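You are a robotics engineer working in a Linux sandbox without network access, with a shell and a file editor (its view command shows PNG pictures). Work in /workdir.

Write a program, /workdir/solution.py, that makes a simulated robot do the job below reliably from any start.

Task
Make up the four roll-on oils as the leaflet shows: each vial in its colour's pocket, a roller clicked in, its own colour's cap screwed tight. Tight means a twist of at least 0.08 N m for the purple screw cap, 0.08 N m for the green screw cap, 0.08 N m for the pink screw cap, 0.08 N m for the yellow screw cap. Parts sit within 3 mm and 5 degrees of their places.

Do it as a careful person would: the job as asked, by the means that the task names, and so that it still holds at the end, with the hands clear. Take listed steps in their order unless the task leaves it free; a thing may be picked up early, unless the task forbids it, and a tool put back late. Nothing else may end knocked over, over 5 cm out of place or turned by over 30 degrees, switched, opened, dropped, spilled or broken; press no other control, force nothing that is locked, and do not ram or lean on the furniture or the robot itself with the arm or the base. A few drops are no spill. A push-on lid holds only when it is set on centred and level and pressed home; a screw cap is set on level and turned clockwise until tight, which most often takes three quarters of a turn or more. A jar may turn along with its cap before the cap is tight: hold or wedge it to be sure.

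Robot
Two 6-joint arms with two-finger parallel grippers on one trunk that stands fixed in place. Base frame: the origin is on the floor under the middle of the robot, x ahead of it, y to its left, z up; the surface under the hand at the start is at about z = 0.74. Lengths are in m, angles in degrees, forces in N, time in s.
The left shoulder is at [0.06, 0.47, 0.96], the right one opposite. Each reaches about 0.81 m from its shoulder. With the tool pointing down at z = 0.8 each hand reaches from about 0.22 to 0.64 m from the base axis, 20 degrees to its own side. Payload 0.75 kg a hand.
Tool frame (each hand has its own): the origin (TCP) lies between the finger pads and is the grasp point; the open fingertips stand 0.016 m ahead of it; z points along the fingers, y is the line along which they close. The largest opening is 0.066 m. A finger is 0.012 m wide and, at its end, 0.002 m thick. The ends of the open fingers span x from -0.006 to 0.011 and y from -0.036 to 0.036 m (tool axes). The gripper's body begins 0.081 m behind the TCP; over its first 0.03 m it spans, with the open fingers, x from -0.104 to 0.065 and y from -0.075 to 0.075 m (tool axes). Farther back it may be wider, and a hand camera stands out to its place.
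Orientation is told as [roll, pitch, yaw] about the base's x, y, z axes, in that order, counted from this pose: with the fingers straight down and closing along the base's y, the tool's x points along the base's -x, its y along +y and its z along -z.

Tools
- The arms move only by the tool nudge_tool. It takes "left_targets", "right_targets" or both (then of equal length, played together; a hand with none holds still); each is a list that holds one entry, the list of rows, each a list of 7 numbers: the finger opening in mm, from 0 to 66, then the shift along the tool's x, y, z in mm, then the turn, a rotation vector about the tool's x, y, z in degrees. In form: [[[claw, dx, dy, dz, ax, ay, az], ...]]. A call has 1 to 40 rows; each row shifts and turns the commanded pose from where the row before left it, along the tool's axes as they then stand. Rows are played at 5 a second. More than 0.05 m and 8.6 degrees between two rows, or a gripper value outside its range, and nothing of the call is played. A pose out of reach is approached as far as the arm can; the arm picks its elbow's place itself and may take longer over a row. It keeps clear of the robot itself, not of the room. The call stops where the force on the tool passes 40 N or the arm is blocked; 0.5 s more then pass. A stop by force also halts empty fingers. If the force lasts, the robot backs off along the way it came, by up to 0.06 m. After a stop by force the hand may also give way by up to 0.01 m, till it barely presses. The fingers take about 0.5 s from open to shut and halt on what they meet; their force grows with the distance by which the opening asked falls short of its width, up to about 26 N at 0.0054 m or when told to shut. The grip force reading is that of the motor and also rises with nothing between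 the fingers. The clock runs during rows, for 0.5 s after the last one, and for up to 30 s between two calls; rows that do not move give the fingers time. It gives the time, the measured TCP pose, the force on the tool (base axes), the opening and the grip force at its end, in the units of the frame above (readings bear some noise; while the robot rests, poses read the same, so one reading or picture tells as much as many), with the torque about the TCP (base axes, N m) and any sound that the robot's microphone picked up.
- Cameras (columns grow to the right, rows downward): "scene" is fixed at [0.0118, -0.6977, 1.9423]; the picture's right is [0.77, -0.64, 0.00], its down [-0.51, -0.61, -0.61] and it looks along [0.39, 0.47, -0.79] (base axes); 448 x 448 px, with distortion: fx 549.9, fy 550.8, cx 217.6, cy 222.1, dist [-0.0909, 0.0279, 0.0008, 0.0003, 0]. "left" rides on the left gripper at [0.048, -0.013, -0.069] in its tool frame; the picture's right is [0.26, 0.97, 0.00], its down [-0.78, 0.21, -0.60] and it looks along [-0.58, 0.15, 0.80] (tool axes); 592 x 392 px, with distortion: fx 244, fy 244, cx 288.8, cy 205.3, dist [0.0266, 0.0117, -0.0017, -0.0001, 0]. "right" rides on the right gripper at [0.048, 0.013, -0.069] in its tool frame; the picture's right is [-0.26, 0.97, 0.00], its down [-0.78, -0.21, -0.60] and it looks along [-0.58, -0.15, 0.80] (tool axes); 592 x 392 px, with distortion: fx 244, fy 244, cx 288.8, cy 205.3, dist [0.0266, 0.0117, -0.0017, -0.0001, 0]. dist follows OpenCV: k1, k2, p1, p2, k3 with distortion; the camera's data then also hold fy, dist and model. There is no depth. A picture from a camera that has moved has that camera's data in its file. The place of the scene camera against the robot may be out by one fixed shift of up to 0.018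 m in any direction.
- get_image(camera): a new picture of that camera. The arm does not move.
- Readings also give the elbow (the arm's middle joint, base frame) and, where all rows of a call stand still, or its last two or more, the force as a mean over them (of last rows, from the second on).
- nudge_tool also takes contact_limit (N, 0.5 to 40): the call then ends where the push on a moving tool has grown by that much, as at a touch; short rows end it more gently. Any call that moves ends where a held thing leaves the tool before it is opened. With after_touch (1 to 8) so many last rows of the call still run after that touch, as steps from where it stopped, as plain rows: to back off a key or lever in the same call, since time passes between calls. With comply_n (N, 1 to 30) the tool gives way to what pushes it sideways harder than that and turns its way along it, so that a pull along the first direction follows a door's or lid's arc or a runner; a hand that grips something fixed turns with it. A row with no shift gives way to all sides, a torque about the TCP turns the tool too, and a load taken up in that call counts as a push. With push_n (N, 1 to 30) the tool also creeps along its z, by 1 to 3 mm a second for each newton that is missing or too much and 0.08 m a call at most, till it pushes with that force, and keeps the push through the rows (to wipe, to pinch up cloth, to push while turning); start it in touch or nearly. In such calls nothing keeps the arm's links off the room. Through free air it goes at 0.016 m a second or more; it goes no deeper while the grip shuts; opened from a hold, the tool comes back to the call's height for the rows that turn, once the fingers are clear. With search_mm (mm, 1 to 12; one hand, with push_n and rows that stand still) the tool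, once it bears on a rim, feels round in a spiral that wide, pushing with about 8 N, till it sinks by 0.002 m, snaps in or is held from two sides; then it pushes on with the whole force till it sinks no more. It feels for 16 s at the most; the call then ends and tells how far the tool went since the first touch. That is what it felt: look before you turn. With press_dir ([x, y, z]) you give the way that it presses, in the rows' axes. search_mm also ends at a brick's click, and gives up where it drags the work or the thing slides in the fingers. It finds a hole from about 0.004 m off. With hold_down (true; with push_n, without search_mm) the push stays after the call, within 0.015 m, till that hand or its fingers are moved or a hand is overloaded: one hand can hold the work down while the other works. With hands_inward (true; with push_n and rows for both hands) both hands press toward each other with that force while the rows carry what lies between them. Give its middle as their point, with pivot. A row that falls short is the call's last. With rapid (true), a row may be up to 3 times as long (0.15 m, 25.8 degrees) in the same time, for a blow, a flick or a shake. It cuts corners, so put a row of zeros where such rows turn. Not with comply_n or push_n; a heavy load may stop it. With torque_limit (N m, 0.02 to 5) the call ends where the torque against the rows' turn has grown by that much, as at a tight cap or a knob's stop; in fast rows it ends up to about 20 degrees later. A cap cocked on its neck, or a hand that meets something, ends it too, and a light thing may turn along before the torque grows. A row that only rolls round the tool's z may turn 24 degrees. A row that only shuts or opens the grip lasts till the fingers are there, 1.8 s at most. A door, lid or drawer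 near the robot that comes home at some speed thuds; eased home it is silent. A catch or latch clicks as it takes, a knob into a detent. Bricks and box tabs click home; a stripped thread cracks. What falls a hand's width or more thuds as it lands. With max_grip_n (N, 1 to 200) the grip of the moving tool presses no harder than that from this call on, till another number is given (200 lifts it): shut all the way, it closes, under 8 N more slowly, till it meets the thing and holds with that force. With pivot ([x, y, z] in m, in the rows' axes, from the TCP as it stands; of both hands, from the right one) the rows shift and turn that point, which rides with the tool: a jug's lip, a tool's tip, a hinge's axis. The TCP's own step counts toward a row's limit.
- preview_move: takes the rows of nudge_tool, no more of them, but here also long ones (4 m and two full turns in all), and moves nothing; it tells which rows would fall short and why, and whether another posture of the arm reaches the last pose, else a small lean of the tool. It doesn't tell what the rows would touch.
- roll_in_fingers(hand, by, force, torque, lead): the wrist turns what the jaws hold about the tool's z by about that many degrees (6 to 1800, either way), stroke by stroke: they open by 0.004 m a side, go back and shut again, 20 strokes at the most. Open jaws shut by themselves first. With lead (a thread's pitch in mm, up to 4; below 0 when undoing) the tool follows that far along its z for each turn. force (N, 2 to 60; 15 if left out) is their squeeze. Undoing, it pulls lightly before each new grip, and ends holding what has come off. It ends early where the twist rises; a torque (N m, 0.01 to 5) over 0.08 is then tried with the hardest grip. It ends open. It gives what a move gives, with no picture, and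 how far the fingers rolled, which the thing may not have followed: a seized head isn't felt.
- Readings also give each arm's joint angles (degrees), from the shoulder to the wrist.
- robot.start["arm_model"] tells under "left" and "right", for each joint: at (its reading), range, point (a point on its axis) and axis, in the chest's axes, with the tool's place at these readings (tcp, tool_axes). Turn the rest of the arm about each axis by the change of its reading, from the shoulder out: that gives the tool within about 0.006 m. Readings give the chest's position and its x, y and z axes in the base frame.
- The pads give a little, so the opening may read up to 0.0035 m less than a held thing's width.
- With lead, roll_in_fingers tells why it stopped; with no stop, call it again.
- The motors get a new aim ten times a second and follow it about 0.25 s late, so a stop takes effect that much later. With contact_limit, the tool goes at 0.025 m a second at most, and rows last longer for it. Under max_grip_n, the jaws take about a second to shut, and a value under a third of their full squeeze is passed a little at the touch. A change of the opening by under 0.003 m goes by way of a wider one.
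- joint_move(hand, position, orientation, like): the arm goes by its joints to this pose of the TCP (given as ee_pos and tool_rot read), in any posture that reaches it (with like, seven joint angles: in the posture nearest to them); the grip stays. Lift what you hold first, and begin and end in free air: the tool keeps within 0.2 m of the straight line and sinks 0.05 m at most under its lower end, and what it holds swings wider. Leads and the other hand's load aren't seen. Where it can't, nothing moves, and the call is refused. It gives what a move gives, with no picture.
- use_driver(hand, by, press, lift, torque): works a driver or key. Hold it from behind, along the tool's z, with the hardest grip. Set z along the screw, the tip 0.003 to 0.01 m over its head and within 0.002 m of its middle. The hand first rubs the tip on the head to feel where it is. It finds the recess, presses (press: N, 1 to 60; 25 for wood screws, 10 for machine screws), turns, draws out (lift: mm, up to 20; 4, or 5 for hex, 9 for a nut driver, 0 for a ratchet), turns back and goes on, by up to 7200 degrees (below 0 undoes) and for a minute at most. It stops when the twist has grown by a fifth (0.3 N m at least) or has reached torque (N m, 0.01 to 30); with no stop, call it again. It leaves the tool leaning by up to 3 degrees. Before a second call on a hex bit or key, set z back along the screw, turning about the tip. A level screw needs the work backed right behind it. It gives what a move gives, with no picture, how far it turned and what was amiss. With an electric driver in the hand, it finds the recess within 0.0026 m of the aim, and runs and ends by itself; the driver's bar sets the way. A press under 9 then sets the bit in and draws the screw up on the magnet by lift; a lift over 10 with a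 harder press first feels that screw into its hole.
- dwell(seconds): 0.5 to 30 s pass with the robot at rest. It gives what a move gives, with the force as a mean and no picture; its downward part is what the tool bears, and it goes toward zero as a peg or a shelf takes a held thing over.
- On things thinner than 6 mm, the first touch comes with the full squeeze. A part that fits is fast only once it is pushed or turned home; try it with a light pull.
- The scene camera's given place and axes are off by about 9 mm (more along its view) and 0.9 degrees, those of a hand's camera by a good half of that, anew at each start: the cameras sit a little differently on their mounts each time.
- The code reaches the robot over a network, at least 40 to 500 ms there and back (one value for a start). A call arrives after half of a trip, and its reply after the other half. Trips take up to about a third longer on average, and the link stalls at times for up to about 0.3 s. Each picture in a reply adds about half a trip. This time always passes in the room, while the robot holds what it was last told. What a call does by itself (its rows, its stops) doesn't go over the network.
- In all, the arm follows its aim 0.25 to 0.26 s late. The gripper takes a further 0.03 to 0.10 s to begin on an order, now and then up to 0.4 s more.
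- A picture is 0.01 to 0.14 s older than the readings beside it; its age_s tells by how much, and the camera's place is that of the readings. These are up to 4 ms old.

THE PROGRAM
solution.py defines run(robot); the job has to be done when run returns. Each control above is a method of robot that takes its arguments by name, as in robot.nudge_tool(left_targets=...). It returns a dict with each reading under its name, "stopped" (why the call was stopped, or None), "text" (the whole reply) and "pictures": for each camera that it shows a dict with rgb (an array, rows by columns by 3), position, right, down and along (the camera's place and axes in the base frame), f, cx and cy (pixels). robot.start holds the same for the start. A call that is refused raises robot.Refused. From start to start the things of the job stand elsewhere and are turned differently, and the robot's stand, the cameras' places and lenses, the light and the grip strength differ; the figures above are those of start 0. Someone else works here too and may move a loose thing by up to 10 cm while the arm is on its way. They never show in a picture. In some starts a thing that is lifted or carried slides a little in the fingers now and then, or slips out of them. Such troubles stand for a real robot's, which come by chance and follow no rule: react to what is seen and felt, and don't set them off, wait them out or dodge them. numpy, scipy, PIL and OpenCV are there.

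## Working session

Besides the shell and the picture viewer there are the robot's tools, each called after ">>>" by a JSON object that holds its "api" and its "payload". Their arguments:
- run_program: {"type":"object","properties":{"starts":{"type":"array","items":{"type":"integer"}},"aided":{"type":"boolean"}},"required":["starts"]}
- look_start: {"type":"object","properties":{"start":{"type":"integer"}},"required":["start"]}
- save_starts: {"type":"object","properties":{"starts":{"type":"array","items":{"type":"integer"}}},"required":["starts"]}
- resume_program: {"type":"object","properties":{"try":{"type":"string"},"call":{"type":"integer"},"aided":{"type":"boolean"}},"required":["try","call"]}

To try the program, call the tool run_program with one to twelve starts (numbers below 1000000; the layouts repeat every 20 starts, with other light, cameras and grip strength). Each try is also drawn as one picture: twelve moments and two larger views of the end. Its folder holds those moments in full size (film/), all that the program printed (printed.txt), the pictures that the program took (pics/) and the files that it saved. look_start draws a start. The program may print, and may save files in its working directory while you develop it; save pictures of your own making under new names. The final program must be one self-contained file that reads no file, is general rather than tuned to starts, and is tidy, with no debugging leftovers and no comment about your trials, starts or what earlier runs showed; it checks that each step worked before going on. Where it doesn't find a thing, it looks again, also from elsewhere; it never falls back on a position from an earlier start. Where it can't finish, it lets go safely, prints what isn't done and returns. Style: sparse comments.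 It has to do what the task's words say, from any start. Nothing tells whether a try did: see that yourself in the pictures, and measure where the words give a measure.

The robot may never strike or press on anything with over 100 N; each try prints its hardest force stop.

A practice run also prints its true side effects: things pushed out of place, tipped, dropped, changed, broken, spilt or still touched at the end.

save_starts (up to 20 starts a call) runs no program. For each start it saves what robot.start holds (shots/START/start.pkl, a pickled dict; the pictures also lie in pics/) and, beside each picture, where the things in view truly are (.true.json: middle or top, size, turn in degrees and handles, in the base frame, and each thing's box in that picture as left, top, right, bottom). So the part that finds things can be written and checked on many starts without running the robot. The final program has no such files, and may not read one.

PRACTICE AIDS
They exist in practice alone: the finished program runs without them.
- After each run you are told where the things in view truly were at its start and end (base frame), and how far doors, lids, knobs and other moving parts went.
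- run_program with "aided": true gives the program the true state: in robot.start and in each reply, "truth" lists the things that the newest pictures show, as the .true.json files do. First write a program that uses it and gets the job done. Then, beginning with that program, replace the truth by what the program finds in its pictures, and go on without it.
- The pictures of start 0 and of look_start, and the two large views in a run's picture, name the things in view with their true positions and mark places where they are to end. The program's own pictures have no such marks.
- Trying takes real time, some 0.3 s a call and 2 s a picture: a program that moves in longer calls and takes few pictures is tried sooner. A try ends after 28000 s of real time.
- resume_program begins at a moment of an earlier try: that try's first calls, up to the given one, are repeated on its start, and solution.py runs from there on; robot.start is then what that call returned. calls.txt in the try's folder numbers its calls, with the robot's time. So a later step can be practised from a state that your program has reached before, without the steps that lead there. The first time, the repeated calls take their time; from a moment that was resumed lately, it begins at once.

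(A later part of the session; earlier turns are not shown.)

```bash
cd /workdir && cat dev/p5_job.py
```

```text
# ---------------------------------------------------------------- the job

STROKE, TORQUE = 260 * DEG, 0.16
PATIENCE = 12
# Where a hand's camera is aimed first and next; places to act on come from the pictures alone.
FIRST_LOOK = {"block": (0.57, -0.07), "vial": (0.575, 0.25), "roller": (0.6, -0.39), "cap": (0.54, -0.39)}
ROUND_ABOUT = [(0, 0), (-0.05, 0.1), (-0.05, -0.1), (-0.16, 0), (0.05, 0), (-0.2, 0.14), (-0.2, -0.14)]
# Where the block may be pushed: a point of its side, the way, and its turn for each metre that its middle goes.
SPOTS = [(np.array([112, 0, -20]) * MM, -X, 0)] + [
    (np.array([x, -36, -20]) * MM, Y, bend) for x, bend in ((80, 9.3), (45, 8), (15, 5.5), (-45, -8), (-80, -9.3))]
RESTS = {"left": hand_pose([0.38, 0.33, 0.95], -20 * DEG), "right": hand_pose([0.38, -0.36, 0.95], 15 * DEG)}


def turned_near(shape, T, yaw):
    """The same upright part, with its x as near to that heading as its symmetry allows."""
    return upright(T[:3, 3], yaw + wrap(heading(T[:3, 0]) - yaw, shape.symmetry))


def clearance(grasp, shape, others):
    """How far the open hand stays from these other parts on its way to a grasp."""
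    points = np.vstack([apply(backed(grasp, back), hand_points(shape.opening)) for back in (0, 0.015, 0.03, 0.05)])
    gaps = [np.maximum(np.linalg.norm(points[:, :2] - T[:2, 3], axis=1) - 1.15 * shape.radius,
                       points[:, 2] - T[2, 3] - shape.height).min() for T in others]
    return min(gaps, default=1)


def dragged(block, point, goal):
    """Where the block ends when this point of it is pulled straight to the goal."""
    centre, yaw = block[:3, 3], heading(block[:3, 0])
    for left in range(20, 0, -1):
        lever = rot(Z * yaw) @ point
        pull = (goal - centre - lever) * [1, 1, 0] / left
        slide = (0.1 ** 2 * pull + lever * (lever @ pull)) / (0.1 ** 2 + lever @ lever)
        centre, yaw = centre + slide, yaw + (lever[0] * slide[1] - lever[1] * slide[0]) / 0.1 ** 2
    return upright(centre, yaw)


def shoved(block, spot, distance):
    """Where the block ends when this spot is pushed square on: it slides from an end, or swings round its far end."""
    point, way, bend = spot
    angle = bend * distance / (1 + abs(bend * point[0]))
    if not angle:
        return block @ pose(way * distance)
    centre = np.cross(Z, way) / bend
    return block @ upright(centre, angle) @ pose(-centre)


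def astray(block, home):
    return np.hypot(apart(block, home), 0.1 * wrap(heading(block[:3, 0]) - heading(home[:3, 0])))


class Load:
    """A part in the fingers: how it sits there now, and how and where it was taken."""

    def __init__(self, arm, shape, part):
        self.shape, self.joints = shape, arm.joints
        self.held = self.taken = inv(arm.pose) @ part
        self.misses = 0


class Job:
    def __init__(self, robot):
        self.left, self.right = Arm(robot, "left"), Arm(robot, "right")
        self.block = self.home = self.load = self.working = None
        self.awake, self.brought = set(), False
        self.vials, self.rollers, self.tight, self.caps = set(), set(), set(), {}
        self.retrying, self.chance = False, np.random.default_rng(0)

    def vary(self, size=None):
        """Nothing at first, but between -1 and 1 after a trouble, so that the next attempt differs."""
        return self.retrying * self.chance.uniform(-1, 1, size)

    # ------------------------------------------------------------ seeing

    def wake(self, arm):
        self.rest(arm)
        best = (0, arm.mount)
        for shift in (0, 0.05, -0.05):
            arm.move(shifted(RESTS[arm.side], X * shift))
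            views = []
            for opening in (42 * MM, OPEN):
                arm.set_grip(opening)
                views.append(arm.look())
            best = max(best, calibrate_mount(views, arm.given_mount), key=lambda found: found[0])
            if best[0] > 0.8:
                break
        note("mount", arm.side, best[0], show(gap(arm.given_mount, best[1])))
        arm.mount = best[1]
        self.awake.add(arm.side)

    def rest(self, arm):
        arm.travel(RESTS[arm.side])

    def seat(self, colour):
        return self.block @ pose(POCKETS[colour] - Z * POCKET_DEPTH)

    def fitted_parts(self):
        """The parts in the block, each with its place there."""
        parts = ([(VIAL, c, 0) for c in self.vials] + [(CAP, c, height) for c, height in self.caps.items()]
                 + [(ROLLER, c, VIAL_HEIGHT) for c in self.rollers - set(self.caps)])
        return [(shape, POCKETS[c] + Z * (height - POCKET_DEPTH)) for shape, c, height in parts]

    def mask(self, view, fitted=False):
        covers = [(shape, self.block @ pose(p)) for shape, p in self.fitted_parts()] if fitted else []
        return view.mask(covers + ([(self.load.shape, view.tool @ self.load.held)] if self.load else []))

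    def stand(self, view, shape, fit, height, noise, mask):
        """Calibrates the arm on an upright thing and gives that thing's pose."""
        T = view.arm.calibrate(view, view.fit(shape, fit.pose, LOOSE, mask, (2, 2)), height, noise)
        return levelled(view.fit(shape, levelled(T, height), noise, mask, (2, 2), T).pose, height)

    def block_guesses(self, view, mask):
        """Poses of the block that suit the colours of its labels, or of the vials in it."""
        guesses = []
        for height, offset in ((BLOCK_TOP, LABEL), (BLOCK_TOP + 18 * MM, np.zeros(3))):
            spots = {c: view.spots(c, height, 12 * MM, mask) for c in COLOURS}
            for first, second in itertools.combinations(COLOURS, 2):
                span, middle = np.linalg.norm(POCKETS[second] - POCKETS[first]), (POCKETS[first] + POCKETS[second]) / 2
                for a, b in itertools.product(spots[first], spots[second]):
                    if abs(np.linalg.norm(b - a) - span) < 0.012 + 0.1 * span:
                        T = upright((a + b) / 2, heading(b - a)) @ pose(-middle - offset)
                        misses = [min([np.linalg.norm(p - apply(T, POCKETS[c] + offset)) for p in spots[c]] + [0.02])
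                                  for c in COLOURS]
                        guesses.append((sum(misses), levelled(T, BLOCK_TOP)))
            if not self.vials:
                break
        return [T for _, T in sorted(guesses, key=lambda guess: guess[0])[:5]]

    def see_block(self, view):
        """Finds the block in a picture, where it was or anywhere else."""
        arm, mask, best = view.arm, self.mask(view), None

        def shape(T):
            return Block(self.fitted_parts(), apply(inv(T), view.camera[:3, 3]))

        def guesses():
            if self.block is not None:
                yield self.block, 36
            yield from ((guess, 60) for guess in self.block_guesses(view, mask))

        for guess, hits in guesses():
            scatter, prior = (arm.prior(view, guess[:3, 3], k * 4, 1, 0.5, k * 2) for k in (1, 4))
            fit = view.search(shape(guess), guess, scatter, prior, mask)
            note("  block", hits, fit.hits, fit.seen, show(gap(guess, fit.pose)))
            stayed = guess is self.block and apart(guess, fit.pose) < 3 * MM
            share = 0.42 if stayed else 0.56 if self.retrying else 0.64
            if fit.good(hits, share) and (best is None or fit.score > best.score):
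                best = fit
            if best is not None and best.share > 0.78:
                break
        if best is None:
            mark(view, "no block", [], mask)
            return None
        self.block = self.stand(view, shape(best.pose), best, BLOCK_TOP, spread(20, 0.3, 0.1, 20), mask)
        mark(view, "block", [(shape(self.block), self.block)], mask)
        grey = view.median(apply(self.block, np.linspace([-0.1, 0.028, 0], [0.1, 0.028, 0], 40)), self.mask(view, True))
        if grey is not None and not self.load and 30 < grey.min() and grey.max() < 235:
            arm.white = (arm.white * grey.mean() / grey).astype(np.float32)
        return self.block

    def see_again(self, view, shape, known, height):
        mask = self.mask(view, True)
        fits = view.sightings(shape, height, mask, 0.55, known)
        fit = next((fit for fit in fits if apart(fit.pose, known) < 0.02), None)
        mark(view, shape.name, [(shape, fit.pose)] if fit else [], mask)
        if fit is None:
            raise Trouble(f"the {shape.name} is no longer where it was")
        if shape is ROLLER:
            height += PLUG * (fit.pose[2, 3] > height + PLUG / 2)
            T = view.fit(shape, levelled(fit.pose, height), spread(10, 0.7, 0.3, 1), mask, (2, 2), fit.pose, 0).pose
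        else:
            T = self.stand(view, shape, fit, height, spread(20, 1.5, 0.7, 20 if shape is VIAL else 1), mask)
        return turned_near(shape, levelled(T, height), heading(known[:3, 0]))

    def see_held(self, view, above=-1.0):
        """Follows how the load sits in the fingers, where it may have slid down."""
        load, shape, mask = self.load, self.load.shape, view.mask()
        if view.opening < shape.width - 10 * MM:
            raise Trouble(f"the {shape.name} has slipped out of the fingers")
        last, fits = view.tool @ load.held, []
        highest = last if shape is VIAL else view.tool @ load.taken
        radii = (3, 2, 2) if shape is ROLLER else (6, 4, 3, 2, 2)
        guesses = [shifted(highest, -Z * drop) for drop in np.arange(0, shape.height / 2, 0.4 * shape.size)]
        for guess in sorted(guesses, key=lambda T: abs(T[2, 3] - last[2, 3])):
            fits.append(view.fit(shape, guess, view.in_hand(shape, guess), mask, radii, above=above))
            if fits[-1].share > 0.82:
                break
        best = max(fits, key=lambda fit: fit.score * (1.25 if abs(fit.pose[2, 3] - last[2, 3]) < 1.5 * MM else 1))
        note("  held", best.hits, best.seen, "SLID" if abs(best.pose[2, 3] - last[2, 3]) > 1.5 * MM else "", show(gap(load.taken, inv(view.tool) @ best.pose)), view.opening, truths(view.arm))
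        mark(view, "held", [(shape, best.pose)], mask)
        if best.share < (0.3 if shape is ROLLER else 0.42):
            raise Trouble(f"the {shape.name} does not sit in the fingers as it should")
        load.held = inv(view.tool) @ best.pose
        return best.pose

    def see_vial_in(self, view, colour, play):
        """The vial in its pocket, where it has a little play."""
        seat, mask = self.seat(colour), self.mask(view)
        fit = view.fit(VIAL, seat, spread(play, play, play, 2 * play), mask, (4, 3, 2, 2), above=POCKET_DEPTH + MM)
        note("  seated", colour, fit.hits, fit.seen, show(gap(seat, fit.pose)))
        mark(view, "seated", [(VIAL, fit.pose)], mask)
        return fit

    def see_cap_on(self, view, colour):
        if self.see_block(view) is None:
            raise Trouble("the block is not to be seen")
        guess, mask = shifted(self.seat(colour), Z * self.caps[colour]), view.mask()
        fit = view.search(CAP, guess, spread(1, 3, 1, 1), spread(1.5, 5, 2, 1), mask)
        note("  cap on", fit.hits, fit.seen, show(gap(self.seat(colour), fit.pose))[:5], truths(view.arm))
        mark(view, "cap on", [(CAP, fit.pose)], mask)
        if not fit.good(48, 0.6):
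            return None
        self.caps[colour] = fit.pose[2, 3] - self.seat(colour)[2, 3]
        return fit.pose

    def overview(self, arm, p, tilt):
        """Takes a picture of this place on the table from a pose that the arm reaches."""
        for tilt in np.arange(tilt, 50 * DEG, 6 * DEG):
            T = hand_pose(p, arm.facing(p), tilt) @ pose([0.015, 0, -0.16])
            if arm.spare_reach(T) > 0.02:
                break
        arm.grip = 0 if self.load else OPEN
        arm.travel(arm.lifted(T))
        return arm.look()

    def seek(self, arm, see, place, name, tilt=12 * DEG):
        """Looks for a thing at this place, then round about it."""
        for offset in ROUND_ABOUT:
            p = np.r_[np.add(place, offset) + 0.03 * self.vary(2), BLOCK_TOP]
            found = see(self.overview(arm, p, tilt)) if p[0] > 0.27 else None
            if found is not None:
                return found
        raise Missing(f"no {name} is to be seen")

    def find_block(self, arm):
        self.seek(arm, self.see_block, FIRST_LOOK["block"] if self.block is None else self.block[:2, 3], "block")

    # ------------------------------------------------------------ fetching and carrying

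    def grasp(self, arm, shape, part):
        return arm.reaching(apply(part, Z * shape.grip_height), heading(part[:3, 0]), shape.tilt, shape.grip_point)

    def choose(self, view, shape, count):
        """Of so many loose parts, the one that the hand has room for and that is nearest."""
        arm, mask, options = view.arm, self.mask(view, True), []
        fits = view.sightings(shape, shape.floor, mask, 0.68 if self.retrying else 0.76)
        parts = [levelled(fit.pose, shape.floor) for fit in itertools.islice(fits, count)]
        mark(view, "choose", [(shape, T) for T in parts], mask)
        for T, turn in itertools.product(parts, shape.turns):
            part = turned_near(shape, T, arm.facing(T[:3, 3]) + turn)
            grasp = self.grasp(arm, shape, part)
            if grasp is not None:
                room = clearance(grasp, shape, [other for other in parts if other is not T])
                effort = np.linalg.norm(T[:3, 3] - arm.chain.shoulder) + 0.2 * abs(turn) + 0.08 * self.vary()
                options.append((min(room, 5 * MM) - 0.005 * effort, part))
        note("choose", shape.name, [round(1000 * float(r), 1) for r, T in sorted(options, key=lambda o: -o[0])[:5]], len(parts), count)
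        return max(options, key=lambda option: option[0])[1] if options else None

    def fetch(self, arm, shape, colours):
        """Goes up to a part in stages, looking at each as it may be moved, and lifts it. Gives its colour."""
        part = self.seek(arm, lambda view: self.choose(view, shape, len(colours)), FIRST_LOOK[shape.name], shape.name,
                         max(shape.tilt, 12 * DEG))
        arm.grip = shape.opening
        far, height, misfits = 0.045 + shape.height / 3, shape.floor, np.zeros(len(COLOURS))
        for back in (far, far / 2, 0, 0):
            T = self.grasp(arm, shape, raised(part, height))
            if T is None:
                raise Trouble(f"the {shape.name} is out of reach")
            if back == far:
                arm.travel(backed(T, back))
            elif back:
                arm.move(backed(T, back), pace=15 * MM)
            elif shape is ROLLER:
                arm.settle(backed(T, 0.008))
                arm.move(shifted(T, -Z * 3.5 * MM), pace=3 * MM, learn=False)
                arm.relax()
                height = apply(arm.pose, finger_corners(arm.opening, 1)[0])[2]
            else:
                arm.settle(T, pace=6 * MM, within=1.2 * MM)
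            view = arm.look()
            before, part = part, self.see_again(view, shape, part, height)
            note("  near", back, show(gap(before, part)))
< truncated lines 285-400 >
...t."""
        for _ in range(5):
            spare = self.spare_room(self.block)
            note("block at", self.block[:2, 3], heading(self.block[:3, 0]) / DEG, "spare", spare)
            if spare > 0.035:
                break
            better, colour, goal = self.plan_drag()
            note("drag", better, colour, goal)
            if better < spare + 0.01:
                break
            start = apply(self.block, POCKETS[colour])
            arm.grip = OPEN
            arm.travel(backed(self.poking(start), 0.05))
            if self.see_block(arm.look()) is None:
                self.find_block(arm)
                continue
            before, start = start, apply(self.block, POCKETS[colour])
            if np.linalg.norm(start - before) > 0.02 or self.poking(start - Z * 12 * MM) is None:
                continue
            if self.home is None:
                self.home = shifted(self.block, -X * 8 * MM)
            arm.set_grip(0)
            arm.settle(backed(self.poking(start), 0.008), pace=10 * MM, within=1.5 * MM)
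            start, goal = start - Z * 12 * MM, goal - Z * 12 * MM
            arm.move(self.poking(start), pace=5 * MM, learn=False)
            ahead = goal + unit(goal - start) * 8 * MM
            stops = np.linspace(start, ahead, int(np.linalg.norm(goal - start) / 0.04) + 2)[1:]
            arm.haul([self.poking(p) for p in [*stops, ahead]])
            self.block = dragged(self.block, POCKETS[colour], apply(arm.pose, FINGERTIP))
            arm.move(backed(arm.pose, 0.05), pace=10 * MM, learn=False)
            arm.set_grip(OPEN)
            self.find_block(arm)
        if self.spare_room(self.block) < 0.005:
            raise Missing("the block could not be brought within reach")
        self.brought = True

    def shoving(self, block, spot, back=0.0):
        """The hand's pose behind this spot of a block that stands there, leaning away from the vials."""
        point, way, _ = spot
        p, yaw = apply(block, point - way * back), heading(block[:3, :3] @ way)
        yaw += np.clip(wrap(self.right.facing(p) - yaw), -30 * DEG, 30 * DEG)
        return self.right.reaching(p, yaw, 15 * DEG, FINGERTIP)

    def plan_shove(self):
        """The first of up to four pushes that take the block home, clear of what stands beside and behind there."""
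        outline = np.vstack([apply(T, Block.corners) for T in (self.block, self.home)])
        low, high = outline.min(0) - 0.03, outline.max(0) + [0.012, 0.03, 1]
        best = plans = [(astray(self.block, self.home), self.block, None)]
        for count in range(1, 5):
            longer = []
            for (_, block, first), spot in itertools.product(plans, SPOTS):
                T = self.shoving(self.right.drawn_in(block, -0.02 if first else 0), spot, 0.02)
                if T is None or not (T[0, 3] > 0.26 if first else self.right.gets_to(shifted(T, -X * 6 * MM))):
                    continue
                for distance in np.arange(0.015, 0.16, 0.015):
                    end = shoved(block, spot, distance)
                    corners = apply(end, Block.corners)
                    corners = corners[corners[:, 0] > self.home[0, 3] - 0.19]
                    if (corners < low).any() or (corners > high).any() or self.shoving(end, spot) is None:
                        break
                    longer.append((astray(end, self.home) + count * 6 * MM, end, first or (spot, distance)))
            plans = sorted(longer, key=lambda plan: plan[0])[:80]
            best = best + plans[:1]
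        return min(best, key=lambda plan: plan[0])[2]

    def shove(self, arm, spot, distance):
        """Pushes in short strokes that rise. In a level one the soft arm would bear down on the block and jam it."""
        blocks = [shoved(self.block, spot, step) for step in np.linspace(0, distance, int(distance / 0.025) + 2)]
        arm.set_grip(0)
        for before, after in zip(blocks, blocks[1:]):
            stops = self.shoving(before, spot, 0.02), self.shoving(before, spot, 0.007), self.shoving(after, spot)
            if any(T is None for T in stops):
                break
            arm.move(stops[0], pace=10 * MM)
            arm.move(stops[1], shifted(stops[2], Z * 0.011), pace=7 * MM, learn=False)
            note("haul", show(gap(shifted(stops[2], Z * 0.011), arm.pose)), np.zeros(3), arm.reading("contact_force"))
            self.block = after
        note("expect", show(gap(self.home, self.block)))
        arm.move(backed(arm.pose, 0.05), pace=10 * MM, learn=False)

    def return_block(self, arm):
        """Pushes the block back to where it was taken from."""
        for _ in range(10):
            self.find_block(arm)
            note("astray", astray(self.block, self.home), show(gap(self.home, self.block)), [(t["centre"], t["yaw"]) for t in arm.reply.get("truth", []) if "block" in t["name"]])
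            plan = self.plan_shove() if astray(self.block, self.home) > 0.018 else None
            if plan is None:
                break
            note("shove", *plan)
            before = self.block
            arm.travel(arm.lifted(self.shoving(before, plan[0], 0.02)))
            if self.see_block(arm.look()) is not None and astray(self.block, before) < 0.03:
                self.shove(arm, *plan)
        if astray(self.block, self.home) > 0.04:
            raise Missing("the block could not be pushed back")
        self.home = None

    # ------------------------------------------------------------ vials, rollers and caps

    def take_stock(self, arm):
        """A vial that has left the fingers may have come to stand in its pocket. Tells whether one has."""
        self.find_block(arm)
        view = arm.look()
        found = {c for c in set(COLOURS) - self.vials if self.see_vial_in(view, c, 1).good(48, 0.62)}
        self.vials |= found
        return bool(found)

    def put_vial(self, arm):
        if self.retrying and self.take_stock(arm):
            return
        colour = self.fetch(arm, VIAL, set(COLOURS) - self.vials)

        def mouth(view):
            return self.block @ pose(POCKETS[colour], rot(Z * np.pi / 2))

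        for _ in range(4):
            T = self.carry(arm, mouth, (0.06, 0.025, 0.005))
            arm.move(shifted(T, -Z * (POCKET_DEPTH + MM)), pace=3 * MM, learn=False)
            note("in", show(gap(shifted(T, -Z * POCKET_DEPTH), arm.pose)), arm.reading("contact_force"), truths(arm))
            arm.relax()
            if self.see_held(arm.look(), POCKET_DEPTH + MM)[2, 3] < BLOCK_TOP - 9 * MM:
                break
            note("RETRY vial")
        else:
            raise Trouble(f"the {colour} vial does not go into its pocket")
        self.release(arm)
        self.vials.add(colour)
        arm.move(backed(arm.pose, 0.06), pace=10 * MM)
        view = arm.look()
        if self.see_block(view) is None or self.see_vial_in(view, colour, 1).share < 0.55:
            self.vials.remove(colour)
            raise Trouble(f"the {colour} vial does not stand in its pocket")

    def neck(self, colour, view):
        p = apply(self.seat(colour) if view is None else self.see_vial_in(view, colour, 0.4).pose, Z * VIAL_HEIGHT)
        return upright(p, self.right.facing(p))

    def click(self, arm, rim):
        """Presses the roller in, harder each time, and lets go when it has clicked. Tells whether it stays so."""
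        for force in (8, 14, 20, 26, 20, 26):
            if arm.pose[2, 3] > rim:
                break
            arm.press(force)
            note("press", force, 1000 * (arm.pose[2, 3] - rim), arm.reading("mean force"), truths(arm))
            if "snap" in arm.sounds:
                arm.press(3)
                arm.set_grip(arm.opening + 14 * MM)
                if "pop" not in arm.sounds.split("snap")[-1]:
                    return True
                note("RETRY pop")
                arm.sounds = ""
                arm.set_grip(0)
        return False

    def put_roller(self, arm):
        colour = self.fetch(arm, ROLLER, set(COLOURS) - self.rollers)
        for _ in range(6):
            T = self.carry(arm, functools.partial(self.neck, colour), (0.045, 0.022, 0.013))
            arm.sounds = ""
            arm.move(shifted(T, Z * 2 * MM), pace=2 * MM, learn=False)
            note("in", show(gap(T, arm.pose)), arm.reading("contact_force"), truths(arm))
            if self.click(arm, T[2, 3] + 6.5 * MM):
                break
            note("RETRY roller")
        else:
            raise Trouble(f"the roller does not click into the {colour} vial")
        self.rollers.add(colour)
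        self.load = None
        arm.move(shifted(arm.pose, Z * 0.025), pace=8 * MM, learn=False)

    def put_cap(self, arm):
        colour = self.fetch(arm, CAP, set(COLOURS) - set(self.caps))
        for _ in range(3):
            T = self.carry(arm, functools.partial(self.neck, colour), (0.045, 0.028, 0.017))
            arm.move(shifted(T, -Z * 6 * MM), pace=3 * MM, learn=False)
            note("on", show(gap(T, arm.pose)), arm.reading("contact_force"), truths(arm))
            if arm.pose[2, 3] < T[2, 3] + 3 * MM:
                break
            note("RETRY cap")
        else:
            raise Trouble(f"the {colour} cap does not go over the roller")
        self.release(arm)
        self.caps[colour] = CAP_LOOSE

    def round_cap(self, arm, cap, turn):
        return hand_pose(apply(cap, Z * CAP.grip_height), arm.facing(cap[:3, 3]) + turn)

    def grip_cap(self, arm, colour, turn):
        """Takes hold of a cap on its vial, with the wrist wound by this angle."""
        cap = shifted(self.seat(colour), Z * self.caps[colour])
        arm.grip = CAP.opening
        arm.move(self.round_cap(arm, cap, 0), self.round_cap(arm, cap, turn), pace=36 * MM, learn=False)
        cap = self.see_cap_on(arm.look(), colour)
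        if cap is None:
            raise Trouble(f"the {colour} cap is not between the fingers")
        arm.settle(self.round_cap(arm, cap, turn), within=0.7 * MM)
        arm.set_grip(0, 5)
        if not -4 * MM < arm.opening - CAP.width < 2 * MM:
            raise Trouble(f"the fingers have not closed on the {colour} cap")
        arm.press(3, max(0, self.caps[colour] - CAP_LOOSE))
        self.caps[colour] = min(self.caps[colour], CAP_LOOSE)

    def stroke(self, arm, colour):
        """Turns a cap clockwise as far as the wrist goes, slowly near the end. Tells whether it has gone stiff."""
        wound = STROKE / 2 * (1 - 0.5 * abs(self.vary()))
        self.grip_cap(arm, colour, wound)
        slack = (self.caps[colour] - CAP_TIGHT) / PITCH * 2 * np.pi - 150 * DEG
        turned, torques = 0, [0, 0]
        while turned < wound + STROKE / 2 and np.mean(torques[-2:]) < TORQUE:
            step = (4 if torques[-1] > TORQUE / 2 else 44 if turned + 60 * DEG < slack else 9) * DEG
            torques.append(arm.twist(step))
            turned += step
        note("stroke", turned / DEG, np.array(torques), arm.opening, truths(arm))
        self.caps[colour] -= PITCH * turned / (2 * np.pi)
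        self.release(arm)
        return np.mean(torques[-2:]) >= TORQUE

    def screw_cap(self, arm):
        colour = min(set(self.caps) - self.tight)
        T = self.round_cap(arm, shifted(self.seat(colour), Z * self.caps[colour]), 0)
        if np.linalg.norm(T[:3, 3] - arm.pose[:3, 3]) > 0.02:
            arm.grip = CAP.opening
            arm.travel(shifted(T, Z * 0.035))
            if self.see_cap_on(arm.look(), colour) is None:
                del self.caps[colour]
                raise Trouble(f"the {colour} cap is not on its vial")
        for _ in range(7):
            if self.stroke(arm, colour):
                arm.move(hand_pose(arm.pose[:3, 3] + Z * 0.02, arm.facing(T[:3, 3])), learn=False)
                if self.see_cap_on(arm.look(), colour) is None:
                    raise Trouble(f"the {colour} cap is not to be seen")
                if self.caps[colour] < CAP_TIGHT + 1.8 * MM:
                    self.tight.add(colour)
                    return
                note("RETRY cocked")
                self.grip_cap(arm, colour, -STROKE / 2)
                for _ in range(6):
                    arm.twist(-STROKE / 6)
                self.release(arm)
        raise Trouble(f"the {colour} cap does not tighten")

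    # ------------------------------------------------------------ the whole

    def next_step(self):
        block_near = self.brought and self.spare_room(self.block) > 0
        steps = ((self.left, self.wake, "left" not in self.awake),
                 (self.right, self.wake, "right" not in self.awake),
                 (self.right, self.bring_block, len(self.tight) < 4 and not block_near),
                 (self.left, self.put_vial, len(self.vials) < 4),
                 (self.right, self.put_roller, len(self.rollers) < 4),
                 (self.right, self.screw_cap, len(self.tight) < len(self.caps)),
                 (self.right, self.put_cap, len(self.caps) < 4),
                 (self.right, self.return_block, self.home is not None))
        return next(((arm, step) for arm, step, work in steps if work), None)

    def carefully(self, arm, *steps):
        for step in steps:
            try:
                arm.resync()
                step(arm)
            except Trouble as trouble:
                print(trouble)
                note("TROUBLE2", trouble)

    def do(self):
        troubles = collections.Counter()
        while self.next_step() and max(troubles.values(), default=0) < PATIENCE:
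            arm, step = self.next_step()
            note("checkpoint", checkpoint(self, "%s%d" % (step.__name__, BASE + len(REC))))
            if self.working not in (None, arm):
                self.carefully(self.working, self.rest)
                self.working = None
            try:
                arm.resync()
                if self.working is None and step != self.wake:
                    self.working = arm
                    self.find_block(arm)
                elif step == self.bring_block:
                    self.find_block(arm)
                step(arm)
                self.retrying = False
            except Trouble as trouble:
                self.retrying = True
                print(trouble)
                note("TROUBLE", step.__name__, trouble, truths(arm))
                troubles[step.__name__] += 4 if isinstance(trouble, Missing) else 1
                self.carefully(arm, self.put_back, self.withdraw)
        if self.working:
            self.carefully(self.working, self.rest)
        for colour in COLOURS:
            for done, what in ((self.vials, "vial is not in its pocket"), (self.rollers, "vial has no roller"),
                               (self.tight, "cap is not screwed tight")):
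                if colour not in done:
                    print(f"not done: the {colour} {what}")
        if self.home is not None:
            print("not done: the block is not back where it stood")


def run(robot):
    Job(robot).do()
```

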